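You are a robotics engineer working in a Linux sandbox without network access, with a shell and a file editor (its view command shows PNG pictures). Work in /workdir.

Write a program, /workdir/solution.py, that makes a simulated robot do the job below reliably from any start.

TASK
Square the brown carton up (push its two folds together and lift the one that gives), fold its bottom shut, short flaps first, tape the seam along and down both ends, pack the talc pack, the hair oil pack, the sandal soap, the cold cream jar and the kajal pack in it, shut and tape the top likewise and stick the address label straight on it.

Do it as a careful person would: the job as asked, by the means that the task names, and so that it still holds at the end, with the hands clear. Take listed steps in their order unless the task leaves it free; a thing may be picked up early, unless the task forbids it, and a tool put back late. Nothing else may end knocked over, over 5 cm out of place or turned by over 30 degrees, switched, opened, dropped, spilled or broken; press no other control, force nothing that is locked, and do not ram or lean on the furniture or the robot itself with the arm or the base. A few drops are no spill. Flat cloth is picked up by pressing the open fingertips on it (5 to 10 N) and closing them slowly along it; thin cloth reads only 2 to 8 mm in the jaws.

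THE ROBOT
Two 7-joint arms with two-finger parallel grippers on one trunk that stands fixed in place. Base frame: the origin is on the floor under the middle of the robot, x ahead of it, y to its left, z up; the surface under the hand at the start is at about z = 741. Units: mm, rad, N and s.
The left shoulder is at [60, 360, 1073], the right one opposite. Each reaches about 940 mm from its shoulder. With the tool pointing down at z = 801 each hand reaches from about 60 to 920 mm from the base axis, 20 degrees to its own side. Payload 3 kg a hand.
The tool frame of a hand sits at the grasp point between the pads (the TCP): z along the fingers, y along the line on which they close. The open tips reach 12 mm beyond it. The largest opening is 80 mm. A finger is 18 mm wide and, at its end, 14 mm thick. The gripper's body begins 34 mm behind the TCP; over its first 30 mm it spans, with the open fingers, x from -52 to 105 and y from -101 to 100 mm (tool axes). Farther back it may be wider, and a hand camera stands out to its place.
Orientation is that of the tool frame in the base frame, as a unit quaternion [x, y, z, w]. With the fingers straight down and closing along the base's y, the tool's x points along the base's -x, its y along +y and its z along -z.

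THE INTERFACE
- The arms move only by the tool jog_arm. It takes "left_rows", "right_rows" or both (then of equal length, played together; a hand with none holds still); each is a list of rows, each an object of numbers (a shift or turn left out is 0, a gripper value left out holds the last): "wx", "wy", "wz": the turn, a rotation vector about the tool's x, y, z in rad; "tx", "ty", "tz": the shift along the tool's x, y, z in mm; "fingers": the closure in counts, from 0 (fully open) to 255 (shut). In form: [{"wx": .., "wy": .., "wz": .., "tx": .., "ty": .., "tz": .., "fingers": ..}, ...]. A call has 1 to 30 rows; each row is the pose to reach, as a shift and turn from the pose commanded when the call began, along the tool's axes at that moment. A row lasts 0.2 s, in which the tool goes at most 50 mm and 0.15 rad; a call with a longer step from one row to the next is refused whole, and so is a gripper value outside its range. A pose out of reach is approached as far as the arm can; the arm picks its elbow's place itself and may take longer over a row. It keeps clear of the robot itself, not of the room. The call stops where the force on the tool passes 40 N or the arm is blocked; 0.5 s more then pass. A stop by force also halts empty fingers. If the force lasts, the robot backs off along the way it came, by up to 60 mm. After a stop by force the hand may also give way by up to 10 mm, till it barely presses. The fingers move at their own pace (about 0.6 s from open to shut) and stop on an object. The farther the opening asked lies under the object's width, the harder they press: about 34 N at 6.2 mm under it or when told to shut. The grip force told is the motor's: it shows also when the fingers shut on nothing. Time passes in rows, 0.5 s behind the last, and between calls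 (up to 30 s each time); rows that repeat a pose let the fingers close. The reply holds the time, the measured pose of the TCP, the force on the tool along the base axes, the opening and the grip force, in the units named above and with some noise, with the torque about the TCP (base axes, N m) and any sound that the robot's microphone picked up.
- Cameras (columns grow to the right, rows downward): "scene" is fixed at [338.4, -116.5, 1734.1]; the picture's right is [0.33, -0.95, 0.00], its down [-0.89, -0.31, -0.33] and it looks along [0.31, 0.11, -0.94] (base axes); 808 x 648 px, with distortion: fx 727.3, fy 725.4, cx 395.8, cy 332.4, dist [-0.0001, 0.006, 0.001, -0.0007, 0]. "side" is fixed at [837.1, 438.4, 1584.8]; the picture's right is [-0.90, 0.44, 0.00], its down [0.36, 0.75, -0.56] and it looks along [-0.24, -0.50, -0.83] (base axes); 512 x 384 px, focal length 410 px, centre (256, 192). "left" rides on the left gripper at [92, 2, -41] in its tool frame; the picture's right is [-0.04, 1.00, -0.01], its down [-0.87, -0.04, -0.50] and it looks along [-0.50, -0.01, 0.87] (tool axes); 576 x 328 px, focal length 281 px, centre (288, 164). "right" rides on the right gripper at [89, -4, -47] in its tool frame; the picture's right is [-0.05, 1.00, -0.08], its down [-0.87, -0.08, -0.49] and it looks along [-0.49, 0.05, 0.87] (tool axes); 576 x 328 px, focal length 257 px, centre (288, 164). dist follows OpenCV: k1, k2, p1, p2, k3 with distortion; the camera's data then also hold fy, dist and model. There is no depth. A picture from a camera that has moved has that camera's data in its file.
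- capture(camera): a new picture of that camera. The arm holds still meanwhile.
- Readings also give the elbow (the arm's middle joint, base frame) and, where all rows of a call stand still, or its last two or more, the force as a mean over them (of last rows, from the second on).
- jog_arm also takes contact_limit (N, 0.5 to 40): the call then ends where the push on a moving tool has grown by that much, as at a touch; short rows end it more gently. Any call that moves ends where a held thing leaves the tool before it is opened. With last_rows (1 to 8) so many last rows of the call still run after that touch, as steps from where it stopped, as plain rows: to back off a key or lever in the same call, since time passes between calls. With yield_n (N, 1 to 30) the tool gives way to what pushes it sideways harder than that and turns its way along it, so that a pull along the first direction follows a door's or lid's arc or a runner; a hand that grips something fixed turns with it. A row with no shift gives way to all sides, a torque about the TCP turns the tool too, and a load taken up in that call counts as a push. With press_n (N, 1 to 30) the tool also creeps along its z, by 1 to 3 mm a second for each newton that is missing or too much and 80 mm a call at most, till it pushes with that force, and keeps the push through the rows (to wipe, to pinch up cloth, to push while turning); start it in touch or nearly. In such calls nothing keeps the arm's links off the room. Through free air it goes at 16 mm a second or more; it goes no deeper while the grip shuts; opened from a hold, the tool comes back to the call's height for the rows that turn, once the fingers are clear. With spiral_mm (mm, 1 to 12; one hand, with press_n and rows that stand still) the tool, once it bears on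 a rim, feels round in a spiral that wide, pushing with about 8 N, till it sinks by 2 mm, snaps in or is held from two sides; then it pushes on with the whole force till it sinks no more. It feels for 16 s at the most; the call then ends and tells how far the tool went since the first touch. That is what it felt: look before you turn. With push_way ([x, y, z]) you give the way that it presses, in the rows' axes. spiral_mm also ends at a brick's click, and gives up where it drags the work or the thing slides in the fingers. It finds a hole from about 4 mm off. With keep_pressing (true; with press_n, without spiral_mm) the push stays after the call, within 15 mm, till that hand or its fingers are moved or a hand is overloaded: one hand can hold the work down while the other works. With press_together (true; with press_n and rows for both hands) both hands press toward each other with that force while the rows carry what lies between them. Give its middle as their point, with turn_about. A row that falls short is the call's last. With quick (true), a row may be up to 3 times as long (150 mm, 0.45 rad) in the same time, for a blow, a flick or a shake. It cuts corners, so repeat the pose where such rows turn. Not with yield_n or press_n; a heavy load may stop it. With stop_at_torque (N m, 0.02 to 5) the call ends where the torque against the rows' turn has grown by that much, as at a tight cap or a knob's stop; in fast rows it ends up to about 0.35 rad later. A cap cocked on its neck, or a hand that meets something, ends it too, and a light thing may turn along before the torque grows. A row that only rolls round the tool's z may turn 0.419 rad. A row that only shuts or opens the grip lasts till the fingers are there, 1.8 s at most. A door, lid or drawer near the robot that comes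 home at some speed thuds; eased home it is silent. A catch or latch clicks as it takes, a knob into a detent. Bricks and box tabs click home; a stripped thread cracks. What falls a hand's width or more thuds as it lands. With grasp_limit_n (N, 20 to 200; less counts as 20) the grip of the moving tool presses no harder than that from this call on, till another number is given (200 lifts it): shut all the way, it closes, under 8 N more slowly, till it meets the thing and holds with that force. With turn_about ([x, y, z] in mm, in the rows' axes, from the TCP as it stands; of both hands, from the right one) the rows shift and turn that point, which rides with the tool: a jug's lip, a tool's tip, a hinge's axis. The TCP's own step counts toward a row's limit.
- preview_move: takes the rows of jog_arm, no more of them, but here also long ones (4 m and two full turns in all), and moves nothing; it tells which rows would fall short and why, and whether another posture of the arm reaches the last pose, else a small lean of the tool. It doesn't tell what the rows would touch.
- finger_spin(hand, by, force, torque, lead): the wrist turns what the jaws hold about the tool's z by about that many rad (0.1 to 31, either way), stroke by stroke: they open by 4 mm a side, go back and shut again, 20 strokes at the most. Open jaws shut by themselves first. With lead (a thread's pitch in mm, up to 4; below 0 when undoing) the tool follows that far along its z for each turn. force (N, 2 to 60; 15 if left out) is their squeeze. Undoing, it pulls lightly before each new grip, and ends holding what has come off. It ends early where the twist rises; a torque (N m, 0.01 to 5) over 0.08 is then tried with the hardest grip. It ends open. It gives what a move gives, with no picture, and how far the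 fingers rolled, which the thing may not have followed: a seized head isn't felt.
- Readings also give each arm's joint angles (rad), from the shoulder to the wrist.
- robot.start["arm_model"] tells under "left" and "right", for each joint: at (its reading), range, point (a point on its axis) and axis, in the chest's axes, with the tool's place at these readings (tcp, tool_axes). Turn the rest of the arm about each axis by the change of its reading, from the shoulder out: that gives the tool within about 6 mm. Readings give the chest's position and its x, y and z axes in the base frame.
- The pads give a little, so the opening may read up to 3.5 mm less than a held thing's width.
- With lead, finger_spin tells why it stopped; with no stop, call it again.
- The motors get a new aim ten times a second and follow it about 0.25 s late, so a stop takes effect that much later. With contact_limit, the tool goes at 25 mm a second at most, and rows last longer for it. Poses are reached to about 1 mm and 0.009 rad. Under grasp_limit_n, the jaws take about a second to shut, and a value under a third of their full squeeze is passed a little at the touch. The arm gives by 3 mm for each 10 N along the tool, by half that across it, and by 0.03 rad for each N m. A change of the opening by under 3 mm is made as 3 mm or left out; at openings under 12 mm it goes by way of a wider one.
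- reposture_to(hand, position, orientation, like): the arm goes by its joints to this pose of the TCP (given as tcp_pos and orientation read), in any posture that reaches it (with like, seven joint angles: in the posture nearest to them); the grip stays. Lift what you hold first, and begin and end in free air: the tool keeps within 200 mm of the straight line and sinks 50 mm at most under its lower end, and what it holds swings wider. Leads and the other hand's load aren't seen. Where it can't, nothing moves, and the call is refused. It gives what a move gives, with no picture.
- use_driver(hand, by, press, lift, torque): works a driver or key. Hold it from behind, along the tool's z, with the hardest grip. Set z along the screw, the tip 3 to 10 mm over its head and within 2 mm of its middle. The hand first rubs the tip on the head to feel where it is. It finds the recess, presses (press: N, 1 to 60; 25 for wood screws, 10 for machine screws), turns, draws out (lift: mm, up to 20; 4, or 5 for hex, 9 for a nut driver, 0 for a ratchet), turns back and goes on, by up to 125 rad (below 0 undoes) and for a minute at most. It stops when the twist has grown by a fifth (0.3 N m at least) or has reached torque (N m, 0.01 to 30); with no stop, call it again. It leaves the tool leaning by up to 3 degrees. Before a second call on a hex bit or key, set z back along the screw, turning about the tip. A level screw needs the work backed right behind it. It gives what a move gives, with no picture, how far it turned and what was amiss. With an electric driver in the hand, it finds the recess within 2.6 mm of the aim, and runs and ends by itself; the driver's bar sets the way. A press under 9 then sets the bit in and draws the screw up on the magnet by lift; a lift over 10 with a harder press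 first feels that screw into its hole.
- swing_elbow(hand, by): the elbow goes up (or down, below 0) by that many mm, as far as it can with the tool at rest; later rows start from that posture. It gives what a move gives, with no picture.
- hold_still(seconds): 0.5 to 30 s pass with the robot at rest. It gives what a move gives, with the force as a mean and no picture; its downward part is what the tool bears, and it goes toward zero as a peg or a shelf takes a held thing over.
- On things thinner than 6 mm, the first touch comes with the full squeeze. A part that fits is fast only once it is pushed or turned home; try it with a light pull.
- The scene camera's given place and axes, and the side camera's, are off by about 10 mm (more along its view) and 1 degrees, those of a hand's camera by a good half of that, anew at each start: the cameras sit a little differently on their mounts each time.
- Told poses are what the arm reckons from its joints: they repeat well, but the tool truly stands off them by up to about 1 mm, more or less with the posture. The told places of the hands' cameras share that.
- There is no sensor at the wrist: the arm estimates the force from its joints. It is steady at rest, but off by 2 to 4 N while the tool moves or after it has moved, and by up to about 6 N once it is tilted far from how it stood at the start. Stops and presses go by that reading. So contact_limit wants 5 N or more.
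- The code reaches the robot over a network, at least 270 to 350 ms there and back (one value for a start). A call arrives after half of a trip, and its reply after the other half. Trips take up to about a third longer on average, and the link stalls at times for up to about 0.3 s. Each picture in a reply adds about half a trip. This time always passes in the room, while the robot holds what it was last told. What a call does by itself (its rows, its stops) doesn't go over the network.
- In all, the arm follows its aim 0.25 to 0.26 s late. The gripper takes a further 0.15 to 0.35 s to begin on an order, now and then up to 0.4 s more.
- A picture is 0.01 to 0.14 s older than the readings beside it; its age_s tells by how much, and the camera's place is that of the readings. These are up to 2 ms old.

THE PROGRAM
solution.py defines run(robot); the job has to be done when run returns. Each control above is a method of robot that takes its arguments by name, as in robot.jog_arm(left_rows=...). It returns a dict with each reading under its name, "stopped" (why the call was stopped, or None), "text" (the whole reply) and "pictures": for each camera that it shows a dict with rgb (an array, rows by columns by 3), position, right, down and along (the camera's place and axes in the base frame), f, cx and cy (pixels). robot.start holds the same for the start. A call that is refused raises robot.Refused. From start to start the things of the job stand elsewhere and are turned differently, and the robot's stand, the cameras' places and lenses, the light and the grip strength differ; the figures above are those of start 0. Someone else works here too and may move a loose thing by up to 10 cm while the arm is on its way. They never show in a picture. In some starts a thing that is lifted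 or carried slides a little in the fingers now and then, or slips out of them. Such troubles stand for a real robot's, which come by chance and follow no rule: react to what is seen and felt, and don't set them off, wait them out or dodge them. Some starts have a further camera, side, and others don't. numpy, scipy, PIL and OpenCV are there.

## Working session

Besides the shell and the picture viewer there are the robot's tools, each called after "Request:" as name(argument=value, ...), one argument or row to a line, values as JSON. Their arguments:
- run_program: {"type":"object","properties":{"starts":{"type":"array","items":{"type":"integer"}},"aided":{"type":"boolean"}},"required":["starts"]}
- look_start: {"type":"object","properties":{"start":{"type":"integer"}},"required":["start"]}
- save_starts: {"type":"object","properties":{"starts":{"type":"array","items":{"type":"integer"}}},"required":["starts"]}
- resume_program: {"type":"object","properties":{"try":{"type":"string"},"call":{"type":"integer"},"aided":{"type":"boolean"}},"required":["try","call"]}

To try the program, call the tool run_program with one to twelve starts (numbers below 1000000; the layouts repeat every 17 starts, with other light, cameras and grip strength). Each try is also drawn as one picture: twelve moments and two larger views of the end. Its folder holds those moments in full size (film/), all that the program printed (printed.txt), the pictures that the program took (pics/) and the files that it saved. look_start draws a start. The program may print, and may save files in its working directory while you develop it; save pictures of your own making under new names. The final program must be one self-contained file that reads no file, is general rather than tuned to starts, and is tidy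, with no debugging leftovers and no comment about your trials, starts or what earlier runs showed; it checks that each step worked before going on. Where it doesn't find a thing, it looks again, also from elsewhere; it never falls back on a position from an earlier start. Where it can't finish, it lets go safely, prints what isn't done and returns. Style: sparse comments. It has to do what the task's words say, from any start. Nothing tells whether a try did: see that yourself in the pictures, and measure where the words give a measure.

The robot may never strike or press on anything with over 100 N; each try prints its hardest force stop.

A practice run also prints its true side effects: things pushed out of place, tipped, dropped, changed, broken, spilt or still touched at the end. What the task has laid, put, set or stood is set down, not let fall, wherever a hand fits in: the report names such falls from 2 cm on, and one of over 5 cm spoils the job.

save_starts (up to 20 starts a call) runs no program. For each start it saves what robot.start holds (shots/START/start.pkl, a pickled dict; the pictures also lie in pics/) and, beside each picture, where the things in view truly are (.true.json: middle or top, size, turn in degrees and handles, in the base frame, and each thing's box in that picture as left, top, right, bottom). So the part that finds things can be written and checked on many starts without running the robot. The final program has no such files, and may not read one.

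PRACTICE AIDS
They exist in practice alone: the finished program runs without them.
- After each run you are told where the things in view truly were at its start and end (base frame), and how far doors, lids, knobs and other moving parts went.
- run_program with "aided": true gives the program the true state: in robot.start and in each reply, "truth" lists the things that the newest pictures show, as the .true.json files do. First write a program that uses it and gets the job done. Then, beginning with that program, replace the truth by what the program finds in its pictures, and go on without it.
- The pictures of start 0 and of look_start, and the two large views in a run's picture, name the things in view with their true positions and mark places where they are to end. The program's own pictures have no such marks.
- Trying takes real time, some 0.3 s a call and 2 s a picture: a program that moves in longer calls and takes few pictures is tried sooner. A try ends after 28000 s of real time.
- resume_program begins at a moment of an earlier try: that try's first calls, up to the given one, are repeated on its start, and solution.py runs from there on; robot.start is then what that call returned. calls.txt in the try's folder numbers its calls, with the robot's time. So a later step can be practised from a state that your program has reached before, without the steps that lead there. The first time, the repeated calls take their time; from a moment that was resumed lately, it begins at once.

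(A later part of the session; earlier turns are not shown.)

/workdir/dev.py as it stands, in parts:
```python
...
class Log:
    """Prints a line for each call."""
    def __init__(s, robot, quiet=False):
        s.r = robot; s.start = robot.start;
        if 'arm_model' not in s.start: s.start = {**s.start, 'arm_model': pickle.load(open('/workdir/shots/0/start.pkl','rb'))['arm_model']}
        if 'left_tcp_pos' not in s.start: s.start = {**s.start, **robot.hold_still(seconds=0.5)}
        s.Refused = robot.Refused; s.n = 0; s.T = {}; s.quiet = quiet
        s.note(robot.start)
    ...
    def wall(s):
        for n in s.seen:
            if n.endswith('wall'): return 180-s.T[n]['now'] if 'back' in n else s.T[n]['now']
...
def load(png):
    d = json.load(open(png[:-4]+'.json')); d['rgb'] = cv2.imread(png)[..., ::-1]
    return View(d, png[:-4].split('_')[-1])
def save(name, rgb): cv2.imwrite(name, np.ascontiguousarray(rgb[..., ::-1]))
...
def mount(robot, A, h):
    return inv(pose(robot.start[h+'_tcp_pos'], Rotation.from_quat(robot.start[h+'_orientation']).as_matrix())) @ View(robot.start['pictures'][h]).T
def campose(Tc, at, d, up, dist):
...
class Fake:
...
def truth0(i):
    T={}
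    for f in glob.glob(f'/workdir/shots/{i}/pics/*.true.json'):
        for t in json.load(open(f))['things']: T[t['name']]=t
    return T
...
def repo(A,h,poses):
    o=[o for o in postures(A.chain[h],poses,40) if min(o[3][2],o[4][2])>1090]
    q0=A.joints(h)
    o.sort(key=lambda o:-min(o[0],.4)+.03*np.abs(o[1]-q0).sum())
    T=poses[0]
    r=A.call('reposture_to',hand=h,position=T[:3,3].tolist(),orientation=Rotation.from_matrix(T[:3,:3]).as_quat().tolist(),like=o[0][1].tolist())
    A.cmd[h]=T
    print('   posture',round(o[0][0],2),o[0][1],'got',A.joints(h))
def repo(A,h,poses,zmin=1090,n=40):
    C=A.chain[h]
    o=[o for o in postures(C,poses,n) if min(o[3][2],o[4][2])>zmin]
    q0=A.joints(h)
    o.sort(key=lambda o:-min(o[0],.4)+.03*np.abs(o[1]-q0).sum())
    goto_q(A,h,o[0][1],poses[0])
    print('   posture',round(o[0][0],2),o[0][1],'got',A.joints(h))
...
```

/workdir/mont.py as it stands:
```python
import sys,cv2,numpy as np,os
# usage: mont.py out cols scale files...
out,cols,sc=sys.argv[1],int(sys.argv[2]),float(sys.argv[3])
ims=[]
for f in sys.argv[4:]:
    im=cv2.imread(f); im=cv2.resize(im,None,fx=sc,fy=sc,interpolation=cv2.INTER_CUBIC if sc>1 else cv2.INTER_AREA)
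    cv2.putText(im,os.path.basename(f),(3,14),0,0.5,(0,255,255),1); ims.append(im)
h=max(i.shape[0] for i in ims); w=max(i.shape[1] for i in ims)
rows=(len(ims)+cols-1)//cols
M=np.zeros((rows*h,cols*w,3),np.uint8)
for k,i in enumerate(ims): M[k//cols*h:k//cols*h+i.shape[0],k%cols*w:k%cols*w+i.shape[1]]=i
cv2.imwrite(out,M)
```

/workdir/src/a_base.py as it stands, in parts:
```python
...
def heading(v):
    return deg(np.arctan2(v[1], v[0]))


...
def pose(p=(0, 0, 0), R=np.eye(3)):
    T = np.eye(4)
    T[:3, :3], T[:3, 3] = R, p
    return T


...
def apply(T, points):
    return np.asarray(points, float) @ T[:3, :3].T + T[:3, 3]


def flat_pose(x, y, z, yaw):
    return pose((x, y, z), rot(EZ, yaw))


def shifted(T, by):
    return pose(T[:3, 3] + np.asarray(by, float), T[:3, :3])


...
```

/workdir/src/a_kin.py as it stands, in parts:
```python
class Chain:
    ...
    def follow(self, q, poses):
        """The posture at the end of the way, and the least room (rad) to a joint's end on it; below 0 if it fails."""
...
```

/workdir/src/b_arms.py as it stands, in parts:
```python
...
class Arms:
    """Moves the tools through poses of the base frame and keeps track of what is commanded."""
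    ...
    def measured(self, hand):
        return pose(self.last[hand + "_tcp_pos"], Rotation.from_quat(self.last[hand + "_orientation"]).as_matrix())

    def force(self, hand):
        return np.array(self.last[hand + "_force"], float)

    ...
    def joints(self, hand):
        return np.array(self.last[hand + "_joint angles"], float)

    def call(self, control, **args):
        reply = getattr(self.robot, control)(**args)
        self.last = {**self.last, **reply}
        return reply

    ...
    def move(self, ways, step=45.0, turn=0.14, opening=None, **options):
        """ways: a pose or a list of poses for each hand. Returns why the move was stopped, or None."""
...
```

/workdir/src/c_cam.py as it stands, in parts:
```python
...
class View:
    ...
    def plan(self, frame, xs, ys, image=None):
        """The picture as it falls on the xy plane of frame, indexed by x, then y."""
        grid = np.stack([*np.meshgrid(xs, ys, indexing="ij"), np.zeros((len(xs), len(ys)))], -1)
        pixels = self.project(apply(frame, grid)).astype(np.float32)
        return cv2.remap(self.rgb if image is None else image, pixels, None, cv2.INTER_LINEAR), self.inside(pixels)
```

Request:
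resume_program(
  try="011_start13",
  call=33,
  aided=true,
)

```text
start 13: the program ran to its end; ended at 111 s after 29 calls; force stops 0; side effects: parcel back is still touched; picture: runs/020_start13/film.png
truly, at the start (base frame, mm): brown carton middle [754.0, -189.0, 735.0], turned -78.0 degrees; talc pack middle [846.0, -1.0, 747.0], turned -8.0 degrees; brown carton inside top [713.0, -198.0, 811.0], turned -78.0 degrees; hair oil pack middle [584.0, 14.0, 750.0], turned 125.0 degrees; sandal soap middle [597.0, 115.0, 746.0], turned 62.0 degrees; cold cream jar middle [683.0, 210.0, 751.0], turned -65.0 degrees; kajal pack middle [746.0, -17.0, 742.0], turned -84.0 degrees; address label middle [827.0, 122.0, 808.0], turned -84.0 degrees; brown carton front bottom flap middle [670.0, -207.0, 735.0], turned to 0.0 degrees (shut 90.0, open 0.0); brown carton left bottom flap middle [666.0, -172.0, 741.0], turned to 0.0 degrees (shut 90.0, open 0.0); brown carton back bottom flap middle [701.0, -353.0, 744.0], turned to 0.0 degrees (shut 90.0, open 0.0); brown carton right bottom flap middle [712.0, -387.0, 737.0], turned to -0.0 degrees (shut 90.0, open 0.0); label feeder middle [853.0, 125.0, 770.0], turned -84.0 degrees; brown carton left wall middle [747.0, -155.0, 741.0], turned to 2.0 degrees (shut 90.0, open 0.0); brown carton back wall middle [785.0, -336.0, 744.0], turned to 178.0 degrees (shut 90.0, open 0.0); brown carton left top flap middle [828.0, -138.0, 741.0], turned to 0.0 degrees (shut 90.0, open 0.0)
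truly, at the end (base frame, mm): brown carton middle [679.0, -200.0, 737.0], turned -84.0 degrees; talc pack middle [846.0, -1.0, 747.0], turned -8.0 degrees; brown carton inside top [637.0, -205.0, 813.0], turned -84.0 degrees; hair oil pack middle [584.0, 14.0, 750.0], turned 125.0 degrees; sandal soap middle [597.0, 115.0, 746.0], turned 62.0 degrees; cold cream jar middle [683.0, 210.0, 751.0], turned -65.0 degrees; kajal pack middle [746.0, -17.0, 742.0], turned -84.0 degrees; address label middle [827.0, 122.0, 808.0], turned -84.0 degrees; brown carton right wall middle [694.0, -364.0, 788.0], turned to 45.3 degrees (shut 90.0, open 0.0); brown carton right bottom flap middle [612.0, -372.0, 788.0], turned to -0.0 degrees (shut 90.0, open 0.0); brown carton right top flap middle [776.0, -356.0, 788.0], turned to -0.0 degrees (shut 90.0, open 0.0); brown carton back wall middle [689.0, -307.0, 845.0], turned to 134.7 degrees (shut 90.0, open 0.0); brown carton back bottom flap middle [603.0, -315.0, 845.0], turned to 0.0 degrees (shut 90.0, open 0.0); brown carton back top flap middle [775.0, -298.0, 845.0], turned to 0.0 degrees (shut 90.0, open 0.0); red tape gun middle [831.0, -618.0, 762.0], turned 63.0 degrees; brown carton left wall middle [673.0, -142.0, 794.0], turned to 45.3 degrees (shut 90.0, open 0.0)
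truly, parts that move: brown carton front bottom flap turns from 90 (shut) to 0 (open) degrees: 0 at the start, 0 to 0.1 on the way, 0.1 at the end; brown carton left bottom flap turns from 90 (shut) to 0 (open) degrees: 0 at the start, 0 to 0 on the way, 0 at the end; brown carton back bottom flap turns from 90 (shut) to 0 (open) degrees: 0 at the start, 0 to 0 on the way, 0 at the end; brown carton right bottom flap turns from 90 (shut) to 0 (open) degrees: -0 at the start, -0 to -0 on the way, -0 at the end; brown carton left wall turns from 90 (shut) to 0 (open) degrees: 2 at the start, 2 to 90.8 on the way, 45.3 at the end; brown carton back wall turns from 90 (shut) to 0 (open) degrees: 178 at the start, 45 to 178 on the way, 134.7 at the end; brown carton left top flap turns from 90 (shut) to 0 (open) degrees: 0 at the start, 0 to 0 on the way, 0 at the end; brown carton right wall turns from 90 (shut) to 0 (open) degrees: 48.4 at the start, 45.3 to 135 on the way, 45.3 at the end
48 [-1.2 -1.   0. ] [ 0.3 -1.9  2.6] 48.5 [682.0, -238.0, 735.0] -85.0 0
60 [-0.9 -0.6  0.1] [-0.7 -2.8  2.4] 58.2 [682.0, -237.0, 735.0] -85.0 0
70 [-1.  -0.4 -0.2] [ 1.5 -2.9  1.5] 68.6 [682.0, -238.0, 735.0] -85.0 0
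80 [-2.1  2.8  0.5] [ 2.1 -5.7  1. ] 79.1 [682.0, -240.0, 735.0] -85.0 0
85 [-1.6  5.9  1. ] [-0.2 -6.8  1.7] 90.7 [684.0, -254.0, 735.0] -85.0 0
  [8] 78.1 jog_arm  R [ 691.  -346.2  886. ] F[ 0.2 -3.7  2.5] w60.2 STOP stopped in row 1 (right hand): touch
touch 0.1784904408248167 [-1.7  2.   0.2] [ 0.2 -3.7  2.5] 89.4 [684.0, -252.0, 735.0] -85.0 0
press [-1.1  2.6  0. ] [-0.1 -4.4  5.6] 89.7 [683.0, -252.0, 735.0] -85.0 0
left off [-0.8  1.4 -1.7] [-1.2 -3.   5.6] 89.9 [683.0, -250.0, 735.0] -85.0 0
90 [-0.3  1.3 -0.6] [ 1.2 -2.7  4. ] 92.7 [682.0, -244.0, 735.0] -85.0 0
100 [-0.2  1.2 -0.7] [ 0.1 -3.2  4.5] 102.2 [681.0, -238.0, 735.0] -85.0 0
110 [-0.2  1.4 -0.8] [-1.4 -2.7  4.5] 111.5 [681.0, -230.0, 735.0] -85.0 0
120 [-0.5  1.4 -0.8] [ 0.3 -2.3  3.2] 121.0 [681.0, -224.0, 735.0] -85.0 0
130 [-0.2  1.3 -0.5] [ 0.8 -1.6  4. ] 132.0 [680.0, -219.0, 735.0] -85.0 0
140 [-0.9 -0.4 -0.4] [-0.9 -4.9 24.6] 135.0 [682.0, -203.0, 735.0] -85.0 0
130 [-0.6 -0.3 -0.6] [-0.2 -1.7  1.9] 130.8 [680.0, -209.0, 735.0] -85.0 0
120 [-1.  -0.4 -0.7] [-0.5 -1.2  2.7] 120.8 [680.0, -210.0, 735.0] -85.0 0
110 [-1.1 -0.4 -0.8] [-0.3 -2.   4.5] 110.8 [680.0, -210.0, 735.0] -85.0 0
100 [-1.1 -0.2 -0.9] [ 0.1 -0.8  5.3] 100.9 [680.0, -210.0, 735.0] -85.0 0
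90 [-0.9 -0.2 -0.7] [ 0.7 -1.   4.7] 90.9 [680.0, -210.0, 735.0] -85.0 0
80 [-1.1 -0.3 -0.8] [-0.1 -2.4  7.1] 80.7 [680.0, -210.0, 735.0] -85.0 0
70 [-0.9 -0.4 -0.7] [-0.3 -2.9  7.3] 70.7 [680.0, -210.0, 735.0] -85.0 0
up [-1.  -0.4 -0.7] [-0.6 -2.4  2.1] 70.6 [680.0, -210.0, 735.0] -85.0 0
60 [-0.8 -0.3 -0.8] [-0.2 -2.2  4.6] 67.5 [680.0, -210.0, 735.0] -85.0 0
50 [-0.8 -0.7 -0.6] [ 1.2 -1.7  2.9] 54.8 [679.0, -201.0, 735.0] -85.0 0
40 [ 0.3 -0.1 -0.6] [ 0.7 -1.3  3.6] 45.3 [679.0, -200.0, 737.0] -84.0 1
```

```bash
cd /workdir
python - <<'EOF'
from dev import *
T=truth0(0)
for k,v in T.items(): print(v)
print(json.load(open('shots/0/pics/000_scene.true.json')).keys())
EOF
```

```text
{'name': 'brown carton', 'centre': [653.0, -157.0, 743.0], 'size': [220.0, 96.0, 4.0], 'yaw': -77.0, 'tilt': 0, 'foot_top_z': [741.0, 745.0], 'box': [40, 129, 169, 186]}
{'name': 'talc pack', 'centre': [709.0, 51.0, 756.0], 'size': [102.0, 51.0, 29.0], 'yaw': -160.0, 'tilt': 0, 'foot_top_z': [741.0, 771.0], 'box': [194, 169, 256, 237]}
{'name': 'brown carton inside', 'top': [612.0, -167.0, 820.0], 'size': [208.0, 138.0], 'yaw': -77.0}
{'name': 'hair oil pack', 'centre': [850.0, 20.0, 759.0], 'size': [105.0, 35.0, 35.0], 'yaw': 152.0, 'tilt': 0, 'foot_top_z': [741.0, 776.0], 'box': [202, 239, 242, 295]}
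{'name': 'sandal soap', 'centre': [587.0, 30.0, 754.0], 'size': [76.0, 49.0, 26.0], 'yaw': -2.0, 'tilt': 0, 'foot_top_z': [741.0, 768.0], 'box': [172, 105, 221, 163]}
{'name': 'cold cream jar', 'centre': [589.0, 223.0, 757.0], 'size': [48.0, 48.0, 32.0], 'yaw': 78.0, 'tilt': 0, 'foot_top_z': [741.0, 773.0], 'box': [320, 110, 358, 149]}
{'name': 'kajal pack', 'centre': [625.0, 121.0, 751.0], 'size': [83.0, 23.0, 19.0], 'yaw': 98.0, 'tilt': 0, 'foot_top_z': [741.0, 761.0], 'box': [236, 139, 296, 168]}
{'name': 'address label', 'centre': [821.0, 179.0, 816.0], 'size': [76.0, 114.0, 0.0], 'yaw': -95.0, 'tilt': 0, 'foot_top_z': [816.0, 817.0], 'box': [286, 254, 339, 302]}
{'name': 'brown carton back bottom flap', 'centre': [603.0, -323.0, 752.0], 'handles': [[582.0, -364.0, 752.0]], 'moves': 'turns', 'axis': [0.23, -0.97, 0.0], 'pivot': [640.0, -314.0, 752.0], 'now': 0.0, 'shut_open': [90.0, 0.0], 'box': [0, 112, 38, 172]}
{'name': 'brown carton back wall', 'centre': [687.0, -303.0, 752.0], 'moves': 'turns', 'axis': [-0.97, -0.23, 0.0], 'pivot': [712.0, -410.0, 750.0], 'now': 178.0, 'shut_open': [90.0, 0.0], 'box': [0, 159, 83, 231]}
{'name': 'brown carton front bottom flap', 'centre': [569.0, -177.0, 743.0], 'handles': [[532.0, -149.0, 743.0]], 'moves': 'turns', 'axis': [-0.23, 0.97, 0.0], 'pivot': [606.0, -168.0, 743.0], 'now': 0.0, 'shut_open': [90.0, 0.0], 'box': [0, 78, 134, 159]}
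{'name': 'brown carton left bottom flap', 'centre': [565.0, -142.0, 750.0], 'handles': [[541.0, -172.0, 750.0]], 'moves': 'turns', 'axis': [0.23, -0.97, 0.03], 'pivot': [602.0, -133.0, 750.0], 'now': 0.0, 'shut_open': [90.0, 0.0], 'box': [4, 82, 134, 162]}
{'name': 'brown carton left wall', 'centre': [645.0, -123.0, 750.0], 'moves': 'turns', 'axis': [-0.97, -0.23, 0.0], 'pivot': [662.0, -196.0, 750.0], 'now': 2.0, 'shut_open': [90.0, 0.0], 'box': [42, 133, 167, 209]}
{'name': 'brown carton back top flap', 'centre': [771.0, -283.0, 752.0], 'handles': [[800.0, -277.0, 752.0]], 'moves': 'turns', 'axis': [-0.23, 0.97, 0.0], 'pivot': [734.0, -292.0, 752.0], 'now': 0.0, 'shut_open': [90.0, 0.0], 'box': [0, 211, 108, 268]}
{'name': 'brown carton front top flap', 'centre': [737.0, -137.0, 743.0], 'handles': [[766.0, -131.0, 743.0]], 'moves': 'turns', 'axis': [0.23, -0.97, 0.0], 'pivot': [700.0, -146.0, 743.0], 'now': 0.0, 'shut_open': [90.0, 0.0], 'box': [83, 186, 188, 241]}
{'name': 'brown carton left top flap', 'centre': [725.0, -104.0, 750.0], 'handles': [[754.0, -97.0, 750.0]], 'moves': 'turns', 'axis': [-0.23, 0.97, -0.03], 'pivot': [688.0, -113.0, 750.0], 'now': 0.0, 'shut_open': [90.0, 0.0], 'box': [82, 185, 187, 241]}
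dict_keys(['time_s', 'things'])
```

```bash
cd /workdir && cat > exp/layouts.py <<'EOF'
import sys; sys.path.insert(0,'/workdir')
from dev import *
s=0.36; ims=[]
for i in range(17):
    T=truth0(i); st=Fake(i).start; zt=T['brown carton']['foot_top_z'][0]
    xs=np.arange(1150,420,-1/s); ys=np.arange(450,-950,-1/s)
    im=np.zeros((len(xs),len(ys),3),np.uint8)
    for c in ('side','scene'):
        a,m=View(st['pictures'][c]).plan(pose((0,0,zt+5)),xs,ys); im[m]=a[m]
    P=lambda p:(int((450-p[1])*s),int((1150-p[0])*s))
    for n,t in T.items():
        if 'size' in t and 'centre' in t:
            F=flat_pose(*t['centre'],t['yaw']); a,b=np.array(t['size'][:2])/2
            if n=='brown carton': F=F@pose((75,0,0)); a,b=185,124
            cv2.polylines(im,[np.array([P(p) for p in apply(F,[(a,b,0),(-a,b,0),(-a,-b,0),(a,-b,0)])])],True,(0,255,255),1)
    for x in range(500,1150,100):
        for y in range(-900,450,100): cv2.circle(im,P((x,y)),2 if (x,y)==(700,0) else 1,(255,255,0),-1)
    cv2.putText(im,str(i),(3,14),0,.5,(255,255,0),1); ims.append(im)
ims.append(ims[0]*0)
save('v/all.png',np.vstack([np.hstack(ims[k:k+3]) for k in range(0,18,3)]))
EOF
python exp/layouts.py
```

```text
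(no output)
```

View /workdir/v/all.png

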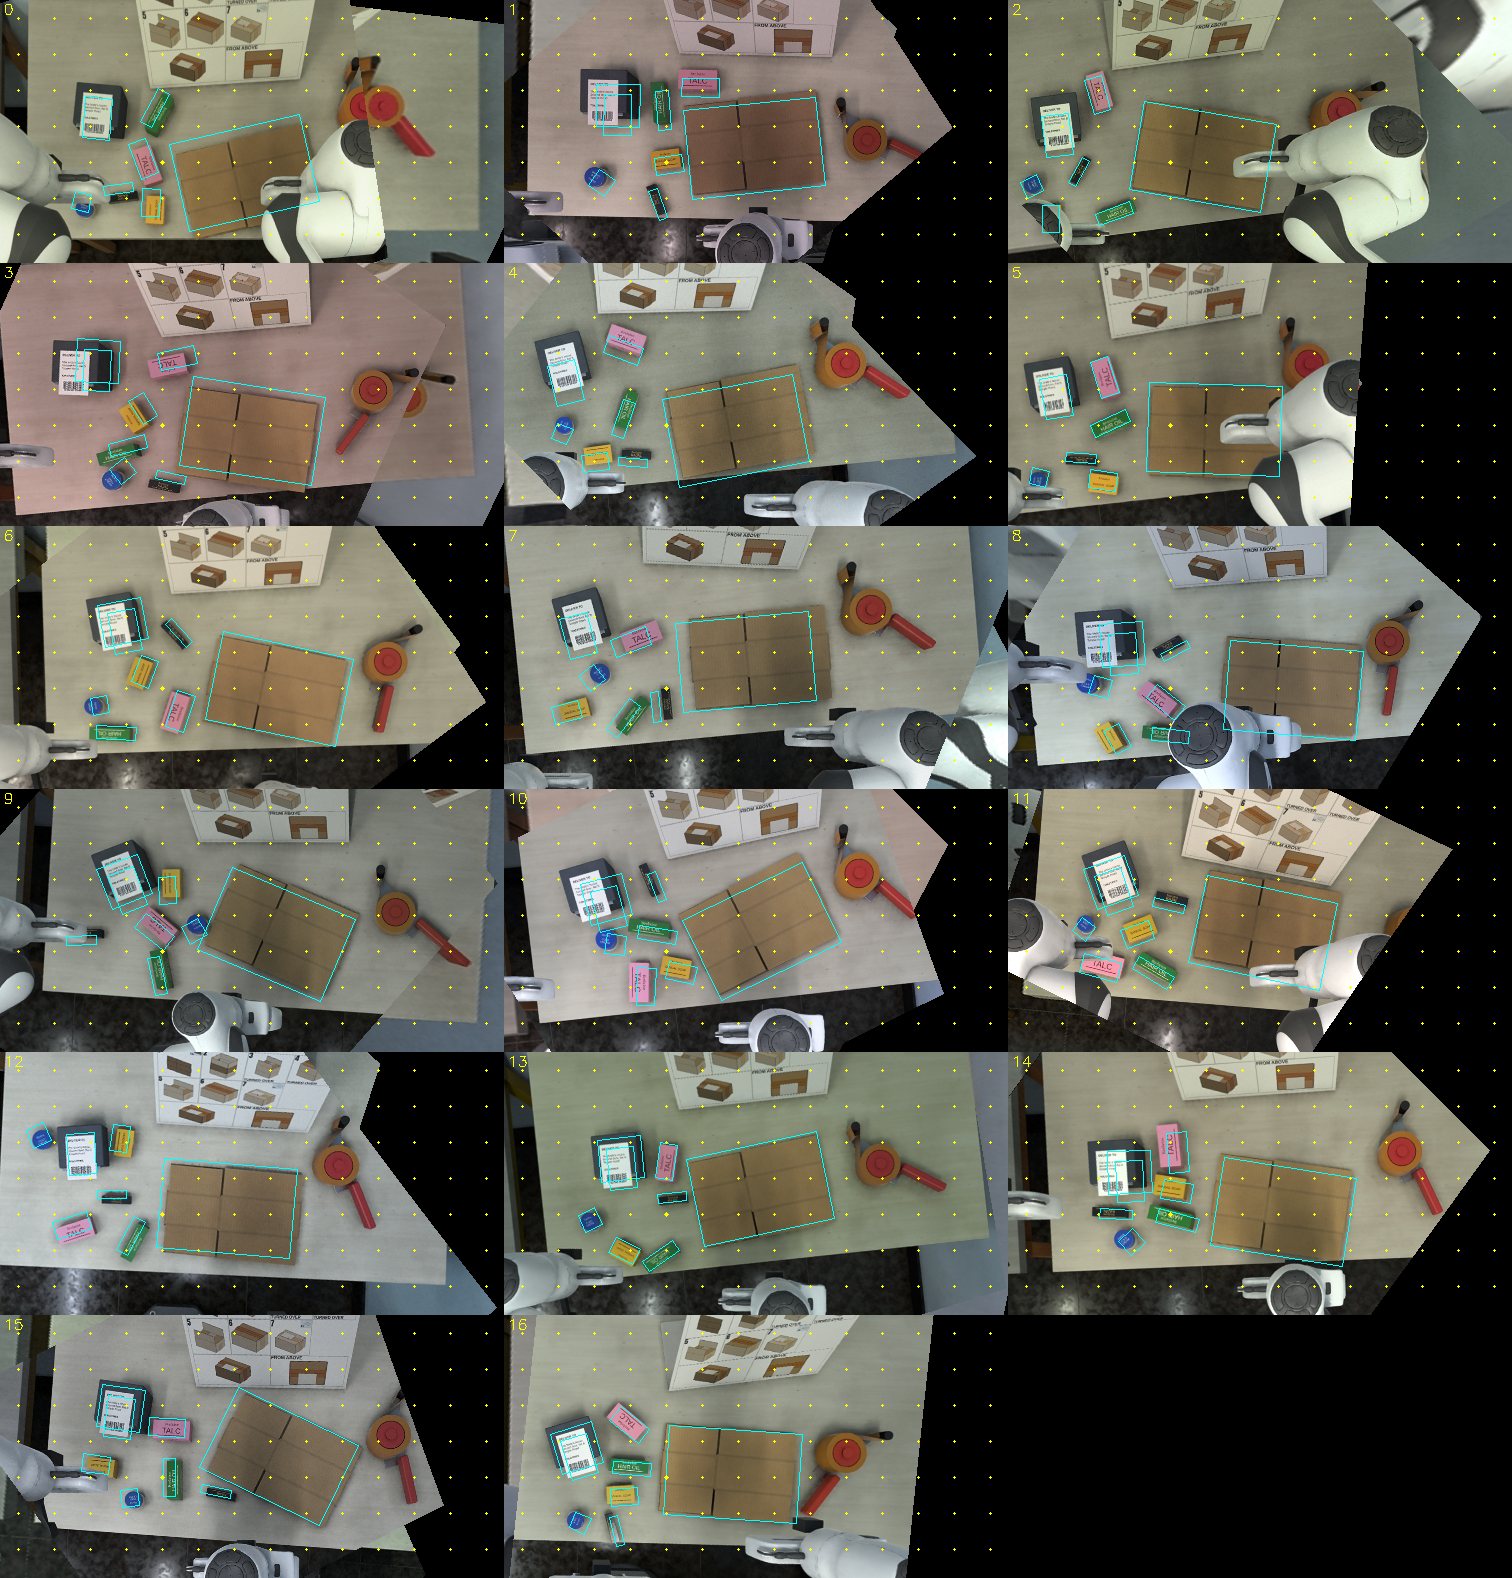

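```bash
cd /workdir && cat >> dev.py <<'EOF'
def true_box(robot):
    """Frame at the middle of the tube: x to the left wall, y front to back, z bottom to top; wall angle; flap angles."""
    T={n:robot.T[n] for n in robot.seen}; a=robot.wall()
    if a is None: a=getattr(robot,'_a',90) if '_a' in robot.__dict__ else 90
    robot.__dict__['_a']=a
    d=np.array([-np.cos(rad(a)),np.sin(rad(a)),0]); n=np.array([d[1],-d[0],0])
    C={'front':-75*d-2*EY,'back':75*d+2*EY,'left':110*EX+2*n,'right':-110*EX-2*n}
    N={'front':-EY,'back':EY,'left':n,'right':-n}
    P,Q,fl=[],[],{}
    for w,c in C.items():
        t=T.get('brown carton' if w=='front' else f'brown carton {w} wall')
        if t: P.append(c);Q.append(t['centre'])
        for e,s in (('top',1),('bottom',-1)):
            t=T.get(f'brown carton {w} {e} flap')
            if t:
                p=c+s*EZ*(48 if w in('front','back') else 44); P+=[p,p+38*(s*EZ*np.cos(rad(t['now']))-N[w]*np.sin(rad(t['now'])))]; Q+=[t['pivot'],t['centre']]; fl[w[0]+e[0]]=round(t['now'])
    if len(P)<3: return None,a,fl
    P,Q=np.array(P),np.array(Q); R=Rotation.align_vectors(Q-Q.mean(0),P-P.mean(0))[0].as_matrix()
    return pose(Q.mean(0)-R@P.mean(0),R),a,fl
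def say(robot,A,*w):
    B,a,fl=true_box(robot)
    print(*w,'L',A.force('left'),'R',A.force('right'),f'a={a:.0f}',*(() if B is None else (B[:3,3].round().astype(int),f'yaw{heading(B[:3,0]):.0f} xz{deg(np.arcsin(B[2,0])):.0f} zz{deg(np.arcsin(B[2,2])):.0f}')),' '.join(f'{k}{v}' for k,v in sorted(fl.items()) if v),flush=True)
EOF
cat > solution.py <<'EOF'
import sys; sys.path.insert(0,'/workdir')
from dev import *
def run(robot):
    robot = Log(robot, True); A = Arms(robot)
    zt=733
    rep=lambda *w: say(robot,A,*w)
    def shot(*cs):
        for c in cs: A.call('capture', camera=c)
    for k in range(4): A.move({'right':shifted(A.cmd['right'],(0,-18,20))},step=5); rep('lift')
    A.move({'right':pose((640,-520,950),DOWN)}); shot('scene'); rep('free')
    B,a,_=true_box(robot)
    W=flat_pose(*B[:2,3],zt,heading(B[:3,0])-90)
    def sq(W,c,roll,d,tilt=20):
        return {h:W@pose(c,rot(EY,roll))@pose((0,s*(114+d),0),rot(EX,s*tilt)@aim(-s*EY,EZ))@pose((-7,0,-12)) for h,s in zip(HANDS,(1,-1))}
    c=(-12,0,112)
    for h in HANDS:
        print(h,A.chain[h].follow(A.joints(h),[sq(W,(-12,0,200),-40,50)[h],sq(W,c,-40,0)[h],sq(W,(0,0,180),50,0)[h]]))
    assert not A.move(sq(W,(-12,0,200),-40,50),opening=60)
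    A.move(sq(W,c,-40,40)); shot('side')
    for d in (20,10,5,2,0,-2,-4):
        A.move(sq(W,c,-40,d),step=4); rep('d',d)
    shot('side')
    A.move(sq(W,(-12,0,190),-40,-4),step=15); rep('up')
    for r in (-10,20,50):
        w=[sq(W,(0,0,190),r+k,-4) for k in (-25,-20,-15,-10,-5,0)]
        assert not A.move({h:[x[h] for x in w] for h in HANDS}); rep('roll',r)
    shot('side')
    for z in (150,140,136,134):
        A.move(sq(W,(20,0,z),50,-4),step=8); rep('z',z)
    A.move(sq(W,(20,0,136),50,30),step=5); rep('let go'); shot('side','scene'); rep()
    print(A.joints('left'),A.joints('right'))
EOF
```

```text
(no output)
```

Request:
resume_program(
  try="020_start13",
  call=49,
  aided=true,
)

```text
start 13: the program ran to its end; ended at 136 s after 29 calls; force stops 0; side effects: parcel left top is still touched; picture: runs/021_start13/film.png
truly, at the start (base frame, mm): brown carton middle [754.0, -189.0, 735.0], turned -78.0 degrees; talc pack middle [846.0, -1.0, 747.0], turned -8.0 degrees; brown carton inside top [713.0, -198.0, 811.0], turned -78.0 degrees; hair oil pack middle [584.0, 14.0, 750.0], turned 125.0 degrees; sandal soap middle [597.0, 115.0, 746.0], turned 62.0 degrees; cold cream jar middle [683.0, 210.0, 751.0], turned -65.0 degrees; kajal pack middle [746.0, -17.0, 742.0], turned -84.0 degrees; address label middle [827.0, 122.0, 808.0], turned -84.0 degrees; brown carton front bottom flap middle [670.0, -207.0, 735.0], turned to 0.0 degrees (shut 90.0, open 0.0); brown carton left bottom flap middle [666.0, -172.0, 741.0], turned to 0.0 degrees (shut 90.0, open 0.0); brown carton back bottom flap middle [701.0, -353.0, 744.0], turned to 0.0 degrees (shut 90.0, open 0.0); brown carton right bottom flap middle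 [712.0, -387.0, 737.0], turned to -0.0 degrees (shut 90.0, open 0.0); label feeder middle [853.0, 125.0, 770.0], turned -84.0 degrees; brown carton left wall middle [747.0, -155.0, 741.0], turned to 2.0 degrees (shut 90.0, open 0.0); brown carton back wall middle [785.0, -336.0, 744.0], turned to 178.0 degrees (shut 90.0, open 0.0); brown carton left top flap middle [828.0, -138.0, 741.0], turned to 0.0 degrees (shut 90.0, open 0.0)
truly, at the end (base frame, mm): talc pack middle [846.0, -1.0, 747.0], turned -8.0 degrees; brown carton inside top [596.0, -140.0, 811.0], turned -70.0 degrees; hair oil pack middle [578.0, 29.0, 750.0], turned 122.0 degrees; sandal soap middle [597.0, 115.0, 746.0], turned 62.0 degrees; cold cream jar middle [683.0, 210.0, 751.0], turned -65.0 degrees; kajal pack middle [741.0, 45.0, 742.0], turned -101.0 degrees; address label middle [827.0, 122.0, 808.0], turned -84.0 degrees; brown carton left top flap middle [693.0, -43.0, 790.0], turned to 0.8 degrees (shut 90.0, open 0.0); brown carton left wall middle [616.0, -71.0, 790.0], turned to 44.3 degrees (shut 90.0, open 0.0); brown carton right wall middle [692.0, -281.0, 788.0], turned to 44.3 degrees (shut 90.0, open 0.0); brown carton front top flap middle [717.0, -96.0, 735.0], turned to 1.0 degrees (shut 90.0, open 0.0); brown carton right bottom flap middle [615.0, -308.0, 788.0], turned to 1.2 degrees (shut 90.0, open 0.0); brown carton back top flap middle [754.0, -197.0, 843.0], turned to 0.1 degrees (shut 90.0, open 0.0); brown carton back wall middle [673.0, -226.0, 843.0], turned to 135.7 degrees (shut 90.0, open 0.0); brown carton right top flap middle [770.0, -252.0, 787.0], turned to -0.0 degrees (shut 90.0, open 0.0); brown carton left bottom flap middle [538.0, -100.0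, 790.0], turned to 0.1 degrees (shut 90.0, open 0.0)
truly, parts that move: brown carton front bottom flap turns from 90 (shut) to 0 (open) degrees: 0 at the start, 0 to 0.1 on the way, 0.1 at the end; brown carton left bottom flap turns from 90 (shut) to 0 (open) degrees: 0 at the start, 0 to 0.1 on the way, 0.1 at the end; brown carton back bottom flap turns from 90 (shut) to 0 (open) degrees: 0 at the start, 0 to 0.2 on the way, 0.2 at the end; brown carton right bottom flap turns from 90 (shut) to 0 (open) degrees: -0 at the start, -0 to 1.9 on the way, 1.2 at the end; brown carton left wall turns from 90 (shut) to 0 (open) degrees: 2 at the start, 2 to 90.8 on the way, 44.3 at the end; brown carton back wall turns from 90 (shut) to 0 (open) degrees: 178 at the start, 48 to 178 on the way, 135.7 at the end; brown carton left top flap turns from 90 (shut) to 0 (open) degrees: 0 at the start, 0 to 0.8 on the way, 0.8 at the end; brown carton right wall turns from 90 (shut) to 0 (open) degrees: 48.4 at the start, 33.4 to 132 on the way, 44.3 at the end
lift L [ 0.1  1.5 -0.7] R [ 1.5 -2.   2.1] a=117 [ 676 -180  803] yaw95 xz-0 zz0 
lift L [ 0.1  1.6 -0.9] R [ 0.4 -0.7  1.8] a=105 [ 677 -192  809] yaw95 xz-0 zz-0 
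lift L [ 0.6  0.4 -0.4] R [ 1.4 -2.5  1.7] a=95 [ 678 -202  811] yaw95 xz0 zz0 
lift L [ 0.4  0.5 -0.8] R [-0.3 -1.3  2.4] a=76 [ 680 -227  809] yaw95 xz-0 zz-0 
free L [-0.5  0.5 -1.1] R [0.7 0.4 0.1] a=76 [ 680 -227  809] yaw95 xz0 zz0 
left (array([-0. ,  1. ,  0.6,  1.5,  1.1,  0.9,  1.8]), np.float64(0.2563340789329054))
right (array([-0.4,  1. ,  0.1,  1.2,  0.9,  1.9,  1.7]), np.float64(0.39756048740085714))
d 20 L [-1.   0.8  2. ] R [ 0.1 -2.2  4.1] a=76 [ 680 -227  809] yaw95 xz-0 zz-0 
d 10 L [-1.9  0.   1.2] R [-0.3 -1.6  4.4] a=78 [ 680 -222  810] yaw95 xz0 zz-0 
d 5 L [-0.4  4.4  2. ] R [ 0.9 -3.1  4.1] a=79 [ 680 -219  810] yaw95 xz0 zz0 
d 2 L [-3.1  5.7  2.2] R [ 1.6 -5.   6.1] a=82 [ 680 -222  811] yaw96 xz0 zz0 
d 0 L [-4.4  8.4  4.6] R [ 2.9 -7.2  6.2] a=83 [ 680 -222  811] yaw96 xz-0 zz-0 
d -2 L [-3.9  9.6  6.8] R [ 3.2 -8.3  7.7] a=85 [ 681 -223  811] yaw96 xz-0 zz0 
d -4 L [-6.1 11.8  5.8] R [ 3.3 -9.8  8.4] a=88 [ 681 -225  811] yaw96 xz0 zz0 
up L [-2.   7.2  0.8] R [ -0.4 -10.3   3.6] a=90 [ 681 -227  887] yaw95 xz-0 zz0 
roll -10 L [-1.6  0.8  1.5] R [-0.6 -4.2  3.5] a=67 [ 674 -200  837] yaw103 xz-6 zz-10 rb2
roll 20 L [-2.3  0.5  2.7] R [-0.4 -2.2  3. ] a=67 [ 661 -210  805] yaw105 xz-0 zz0 rb1
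roll 50 L [-2.9 -0.4  2.7] R [ 1.6 -2.3  3.1] a=67 [ 661 -210  805] yaw105 xz-0 zz0 rb1
z 150 L [-1.7 -0.6  4.7] R [-0.1 -3.4  5.3] a=42 [ 660 -188  786] yaw110 xz0 zz0 ft1 rb1
z 140 L [-1.6  0.7  4.6] R [ 1.1 -4.8  5. ] a=37 [ 658 -185  782] yaw110 xz0 zz0 ft1 rb1
z 136 L [-1.2  0.6  5.4] R [ 0.1 -3.4  4.5] a=34 [ 657 -183  779] yaw110 xz0 zz-0 ft1 lt1 rb1
z 134 L [-1.9  0.4  3.7] R [ 1.2 -3.7  5.4] a=33 [ 657 -184  778] yaw110 xz0 zz-0 ft1 lt1 rb1
let go L [-2.3 -0.2  2.2] R [ 0.  -2.   3.6] a=44 [ 654 -176  789] yaw110 xz-0 zz-0 ft1 lt1 rb1
L [-2.3 -0.2  2.2] R [ 0.  -2.   3.6] a=44 [ 654 -176  789] yaw110 xz-0 zz-0 ft1 lt1 rb1
[-0.   1.1  0.6  1.4  1.1  1.   1.8] [-0.4  1.2  0.1  0.9  0.9  1.9  1.7]
```

```bash
cd /workdir && P=runs/021_start13/pics; python mont.py v/a.png 3 1.0 $(ls $P/*side.png | tail -4 | head -3); cat runs/021_start13/calls.txt | tail -32 | tr '\n' ';'
```

```text
47 87.1 s jog_arm;48 88.8 s jog_arm;49 90.5 s jog_arm;50 92.6 s jog_arm;51 94.6 s jog_arm;52 96.7 s jog_arm;53 98.8 s jog_arm;54 100.6 s jog_arm;55 101.1 s capture;56 106.0 s jog_arm;57 107.3 s jog_arm;58 107.6 s capture;59 109.7 s jog_arm;60 111.2 s jog_arm;61 112.5 s jog_arm;62 113.5 s jog_arm;63 114.7 s jog_arm;64 115.7 s jog_arm;65 116.8 s jog_arm;66 117.2 s capture;67 119.4 s jog_arm;68 121.7 s jog_arm;69 123.7 s jog_arm;70 125.8 s jog_arm;71 126.2 s capture;72 128.6 s jog_arm;73 129.9 s jog_arm;74 130.9 s jog_arm;75 132.0 s jog_arm;76 134.3 s jog_arm;77 134.6 s capture;78 135.2 s capture;
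```

View /workdir/v/a.png

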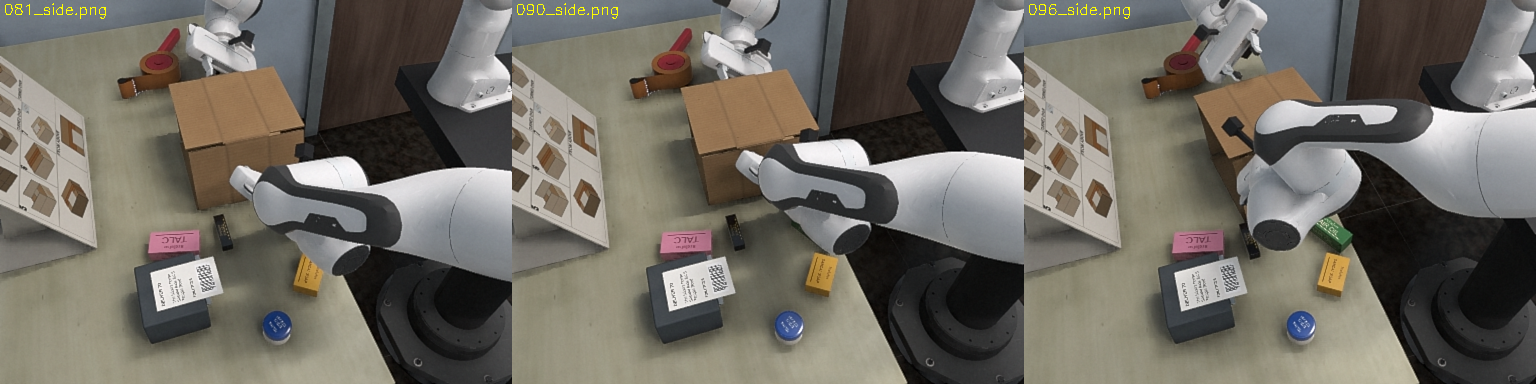

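```bash
cd /workdir && cat > solution.py <<'EOF'
import sys; sys.path.insert(0,'/workdir')
from dev import *
def run(robot):
    robot = Log(robot, True); A = Arms(robot)
    zt=733
    rep=lambda *w: say(robot,A,*w,*[(A.measured(h)[:3,3]-A.cmd[h][:3,3]) for h in HANDS])
    def shot(*cs):
        for c in cs: A.call('capture', camera=c)
    shot('scene')
    B,a,_=true_box(robot)
    W=flat_pose(*B[:2,3],zt,heading(B[:3,0])-90)
    def sq(W,c,roll,d,tilt=12):
        return {h:W@pose(c,rot(EY,roll))@pose((0,s*(114+d),0),rot(EX,s*tilt)@aim(-s*EY,EZ))@pose((-7,0,-12)) for h,s in zip(HANDS,(1,-1))}
    c=(-4,0,105)
    assert not A.move(sq(W,(-4,0,200),-45,50),opening=64)
    A.move(sq(W,c,-45,40))
    for d in (10,4,0,-4):
        A.move(sq(W,c,-45,d),step=4); rep('d',d)
    A.move(sq(W,(-4,0,180),-45,-4),step=10); rep('up')
    for r in (-42,-35,-25,-10,15,45):
        assert not A.move(sq(W,(-4,0,180),r,-4),turn=.03); rep('roll',r)
        assert abs(robot.wall()-90)<12
    for z in (150,135,130,128):
        A.move(sq(W,(20,0,z),45,-4),step=8); rep('z',z)
    A.move(sq(W,(20,0,129),45,30),step=5); rep('let go'); shot('side','scene'); rep()
    print(A.joints('left'),A.joints('right'))
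EOF
```

```text
(no output)
```

Request:
resume_program(
  try="021_start13",
  call=54,
  aided=true,
)

```text
start 13: the program ran to its end; ended at 141 s after 21 calls; force stops 0; side effects: none; picture: runs/022_start13/film.png
truly, at the start (base frame, mm): brown carton middle [754.0, -189.0, 735.0], turned -78.0 degrees; talc pack middle [846.0, -1.0, 747.0], turned -8.0 degrees; brown carton inside top [713.0, -198.0, 811.0], turned -78.0 degrees; hair oil pack middle [584.0, 14.0, 750.0], turned 125.0 degrees; sandal soap middle [597.0, 115.0, 746.0], turned 62.0 degrees; cold cream jar middle [683.0, 210.0, 751.0], turned -65.0 degrees; kajal pack middle [746.0, -17.0, 742.0], turned -84.0 degrees; address label middle [827.0, 122.0, 808.0], turned -84.0 degrees; brown carton front bottom flap middle [670.0, -207.0, 735.0], turned to 0.0 degrees (shut 90.0, open 0.0); brown carton left bottom flap middle [666.0, -172.0, 741.0], turned to 0.0 degrees (shut 90.0, open 0.0); brown carton back bottom flap middle [701.0, -353.0, 744.0], turned to 0.0 degrees (shut 90.0, open 0.0); brown carton right bottom flap middle [712.0, -387.0, 737.0], turned to -0.0 degrees (shut 90.0, open 0.0); label feeder middle [853.0, 125.0, 770.0], turned -84.0 degrees; brown carton left wall middle [747.0, -155.0, 741.0], turned to 2.0 degrees (shut 90.0, open 0.0); brown carton back wall middle [785.0, -336.0, 744.0], turned to 178.0 degrees (shut 90.0, open 0.0); brown carton left top flap middle [828.0, -138.0, 741.0], turned to 0.0 degrees (shut 90.0, open 0.0)
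truly, at the end (base frame, mm): brown carton middle [594.0, -234.0, 857.0], turned -84.0 degrees; talc pack middle [846.0, -1.0, 747.0], turned -8.0 degrees; brown carton inside top [670.0, -226.0, 899.0], turned -84.0 degrees; hair oil pack middle [588.0, -22.0, 750.0], turned 124.0 degrees; sandal soap middle [597.0, 115.0, 746.0], turned 62.0 degrees; cold cream jar middle [683.0, 210.0, 751.0], turned -65.0 degrees; kajal pack middle [746.0, -17.0, 742.0], turned -84.0 degrees; address label middle [827.0, 122.0, 808.0], turned -84.0 degrees; brown carton right wall middle [682.0, -339.0, 857.0], turned to 88.6 degrees (shut 90.0, open 0.0); brown carton left wall middle [659.0, -116.0, 857.0], turned to 88.6 degrees (shut 90.0, open 0.0); brown carton left bottom flap middle [659.0, -116.0, 939.0], turned to 0.0 degrees (shut 90.0, open 0.0); brown carton right bottom flap middle [682.0, -339.0, 939.0], turned to -0.0 degrees (shut 90.0, open 0.0); brown carton right top flap middle [682.0, -339.0, 774.0], turned to -0.0 degrees (shut 90.0, open 0.0); brown carton left top flap middle [659.0, -116.0, 774.0], turned to 0.0 degrees (shut 90.0, open 0.0); brown carton back wall middle [747.0, -221.0, 857.0], turned to 91.4 degrees (shut 90.0, open 0.0); brown carton back bottom flap middle [747.0, -221.0, 943.0], turned to 0.0 degrees (shut 90.0, open 0.0)
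truly, parts that move: brown carton front bottom flap turns from 90 (shut) to 0 (open) degrees: 0 at the start, 0 to 0.1 on the way, 0.1 at the end; brown carton left bottom flap turns from 90 (shut) to 0 (open) degrees: 0 at the start, 0 to 0 on the way, 0 at the end; brown carton back bottom flap turns from 90 (shut) to 0 (open) degrees: 0 at the start, 0 to 0 on the way, 0 at the end; brown carton right bottom flap turns from 90 (shut) to 0 (open) degrees: -0 at the start, -0 to -0 on the way, -0 at the end; brown carton left wall turns from 90 (shut) to 0 (open) degrees: 2 at the start, 2 to 132 on the way, 88.6 at the end; brown carton back wall turns from 90 (shut) to 0 (open) degrees: 178 at the start, 48 to 178 on the way, 91.4 at the end; brown carton left top flap turns from 90 (shut) to 0 (open) degrees: 0 at the start, 0 to 0 on the way, 0 at the end; brown carton right wall turns from 90 (shut) to 0 (open) degrees: 132 at the start, 75.5 to 132 on the way, 88.6 at the end
d 10 [0.5 1.1 3.7] [ 0.4 -0.1 -0.3] L [-1.4  5.7 12.8] R [ 0.2 -1.6  4.5] a=77 [ 680 -222  810] yaw95 xz-0 zz0 
d 4 [0.6 1.9 3.5] [ 0.8 -1.2 -0.8] L [-4.3  8.2 14.3] R [ 1.  -2.6  5.3] a=78 [ 680 -220  810] yaw95 xz-0 zz-0 
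d 0 [0.5 3.7 3.6] [ 1.5 -3.7 -0.2] L [-4.3 12.2 15.1] R [ 3.6 -6.7  6.6] a=80 [ 680 -221  810] yaw95 xz0 zz0 
d -4 [0.5 6.7 3.6] [ 1.1 -6.1  0.7] L [-6.2 17.3 16. ] R [  3.  -10.8   9. ] a=83 [ 680 -222  811] yaw95 xz-0 zz-0 
up [ 1.7  4.1 -2.2] [ 0.5 -4.2 -1.9] L [-2.5  9.1  0.7] R [  1.3 -10.    4.8] a=90 [ 681 -227  881] yaw95 xz-0 zz1 
roll -42 [ 1.3  3.7 -1.2] [ 0.9 -4.4 -2. ] L [-2.4  8.4  1.2] R [  1.9 -10.1   5.4] a=90 [ 680 -227  882] yaw95 xz-0 zz-2 
roll -35 [ 1.4  3.7 -1.3] [ 0.6 -4.7 -1.9] L [-2.   7.7  0.7] R [  0.  -10.1   4.5] a=90 [ 676 -227  881] yaw95 xz-0 zz-9 
roll -25 [ 1.4  4.  -1.7] [ 1.1 -4.2 -1.9] L [-2.6  8.4  2.6] R [  1.  -11.7   5.2] a=89 [ 671 -227  882] yaw95 xz-0 zz-19 
roll -10 [ 1.1  4.1 -1.9] [ 0.4 -4.4 -1.4] L [-3.   7.4  1. ] R [  1.  -11.    3.2] a=90 [ 663 -228  884] yaw95 xz-0 zz-34 
roll 15 [ 1.5  4.3 -1. ] [ 1.  -4.  -1.9] L [-2.8  7.9  3.1] R [ 0.7 -9.8  3.7] a=89 [ 654 -229  893] yaw95 xz0 zz-59 
roll 45 [ 1.5  4.5 -1.1] [ 1.  -3.8 -1.4] L [-3.3  7.4  2.8] R [  1.8 -11.1   3. ] a=89 [ 648 -229  907] yaw95 xz0 zz-89 
z 150 [ 0.7  4.  -1.5] [ 0.6 -4.1 -2. ] L [-3.4  9.3  2.1] R [  0.8 -10.8   3.5] a=89 [ 671 -227  877] yaw95 xz0 zz-89 
z 135 [ 0.8  3.7 -1.7] [ 0.7 -4.4 -1.9] L [-4.1  7.9  3. ] R [  0.6 -10.9   3. ] a=89 [ 671 -227  862] yaw95 xz0 zz-89 
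z 130 [ 1.5  4.  -0.3] [ 1.  -4.2 -0.6] L [-3.3  9.   5.4] R [  1.2 -10.4   5.3] a=89 [ 672 -227  858] yaw95 xz0 zz-89 
z 128 [ 1.5  4.3 -0.3] [ 1.4 -3.8  0.4] L [-2.9  8.3  4.7] R [  0.6 -10.3   6.6] a=89 [ 671 -227  857] yaw95 xz0 zz-90 
let go [-0.1 -1.   0.3] [ 0.4  0.1 -1.5] L [-2.2 -0.5  2.9] R [ 0.8 -2.1  4.4] a=89 [ 670 -227  857] yaw96 xz-0 zz-90 
[-0.1 -1.   0.3] [ 0.4  0.1 -1.5] L [-2.2 -0.5  2.9] R [ 0.8 -2.1  4.4] a=89 [ 670 -227  857] yaw96 xz-0 zz-90 
[-0.1  1.1  0.7  1.5  1.2  0.9  1.6] [-0.4  1.2  0.2  1.1  1.   1.8  1.6]
```

```bash
cd /workdir
cat > solution.py <<'EOF'
import sys; sys.path.insert(0,'/workdir')
from dev import *
def run(robot):
    robot = Log(robot, True); A = Arms(robot)
    zt=733
    rep=lambda *w: say(robot,A,*w)
    def shot(*cs):
        for c in cs: A.call('capture', camera=c)
    K=flat_pose(670.5,-227,zt,6)
    A.move({h:shifted(A.cmd[h],(0,s*80,200)) for h,s in zip(HANDS,(1,-1))})
    A.move({'left':pose((530,250,1050),DOWN)})
    Rt=rot(EY,-20)@aim(-EZ,EX)
    def P(f,r=55): return K@pose((20,-112+r*np.sin(rad(f))-2*np.cos(rad(f)),168+r*np.cos(rad(f))+2*np.sin(rad(f))),Rt)@pose((7,14,-12))
    repo(A,'right',[shifted(P(-15),(0,0,120)),P(0),P(120)],zmin=1000)
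    A.move({'right':P(-15)},opening=0); shot('scene')
    arc=lambda a,b:A.move({'right':[P(f) for f in np.linspace(a,b,int(abs(b-a)/10)+2)[1:]]},step=10,contact_limit=8)
    arc(-15,30); rep(30); arc(30,0); rep('back')
    arc(0,60); rep(60); arc(60,0); rep('back')
    arc(0,90); rep(90); shot('side','scene'); arc(90,10); rep('back')
    arc(10,110); rep(110); arc(110,10); rep('back')
    arc(10,110); arc(110,135); rep(135); A.call('hold_still',seconds=5); arc(110,10); rep('back')
    A.call('hold_still',seconds=10); rep('wait')
EOF
```

```text
(no output)
```

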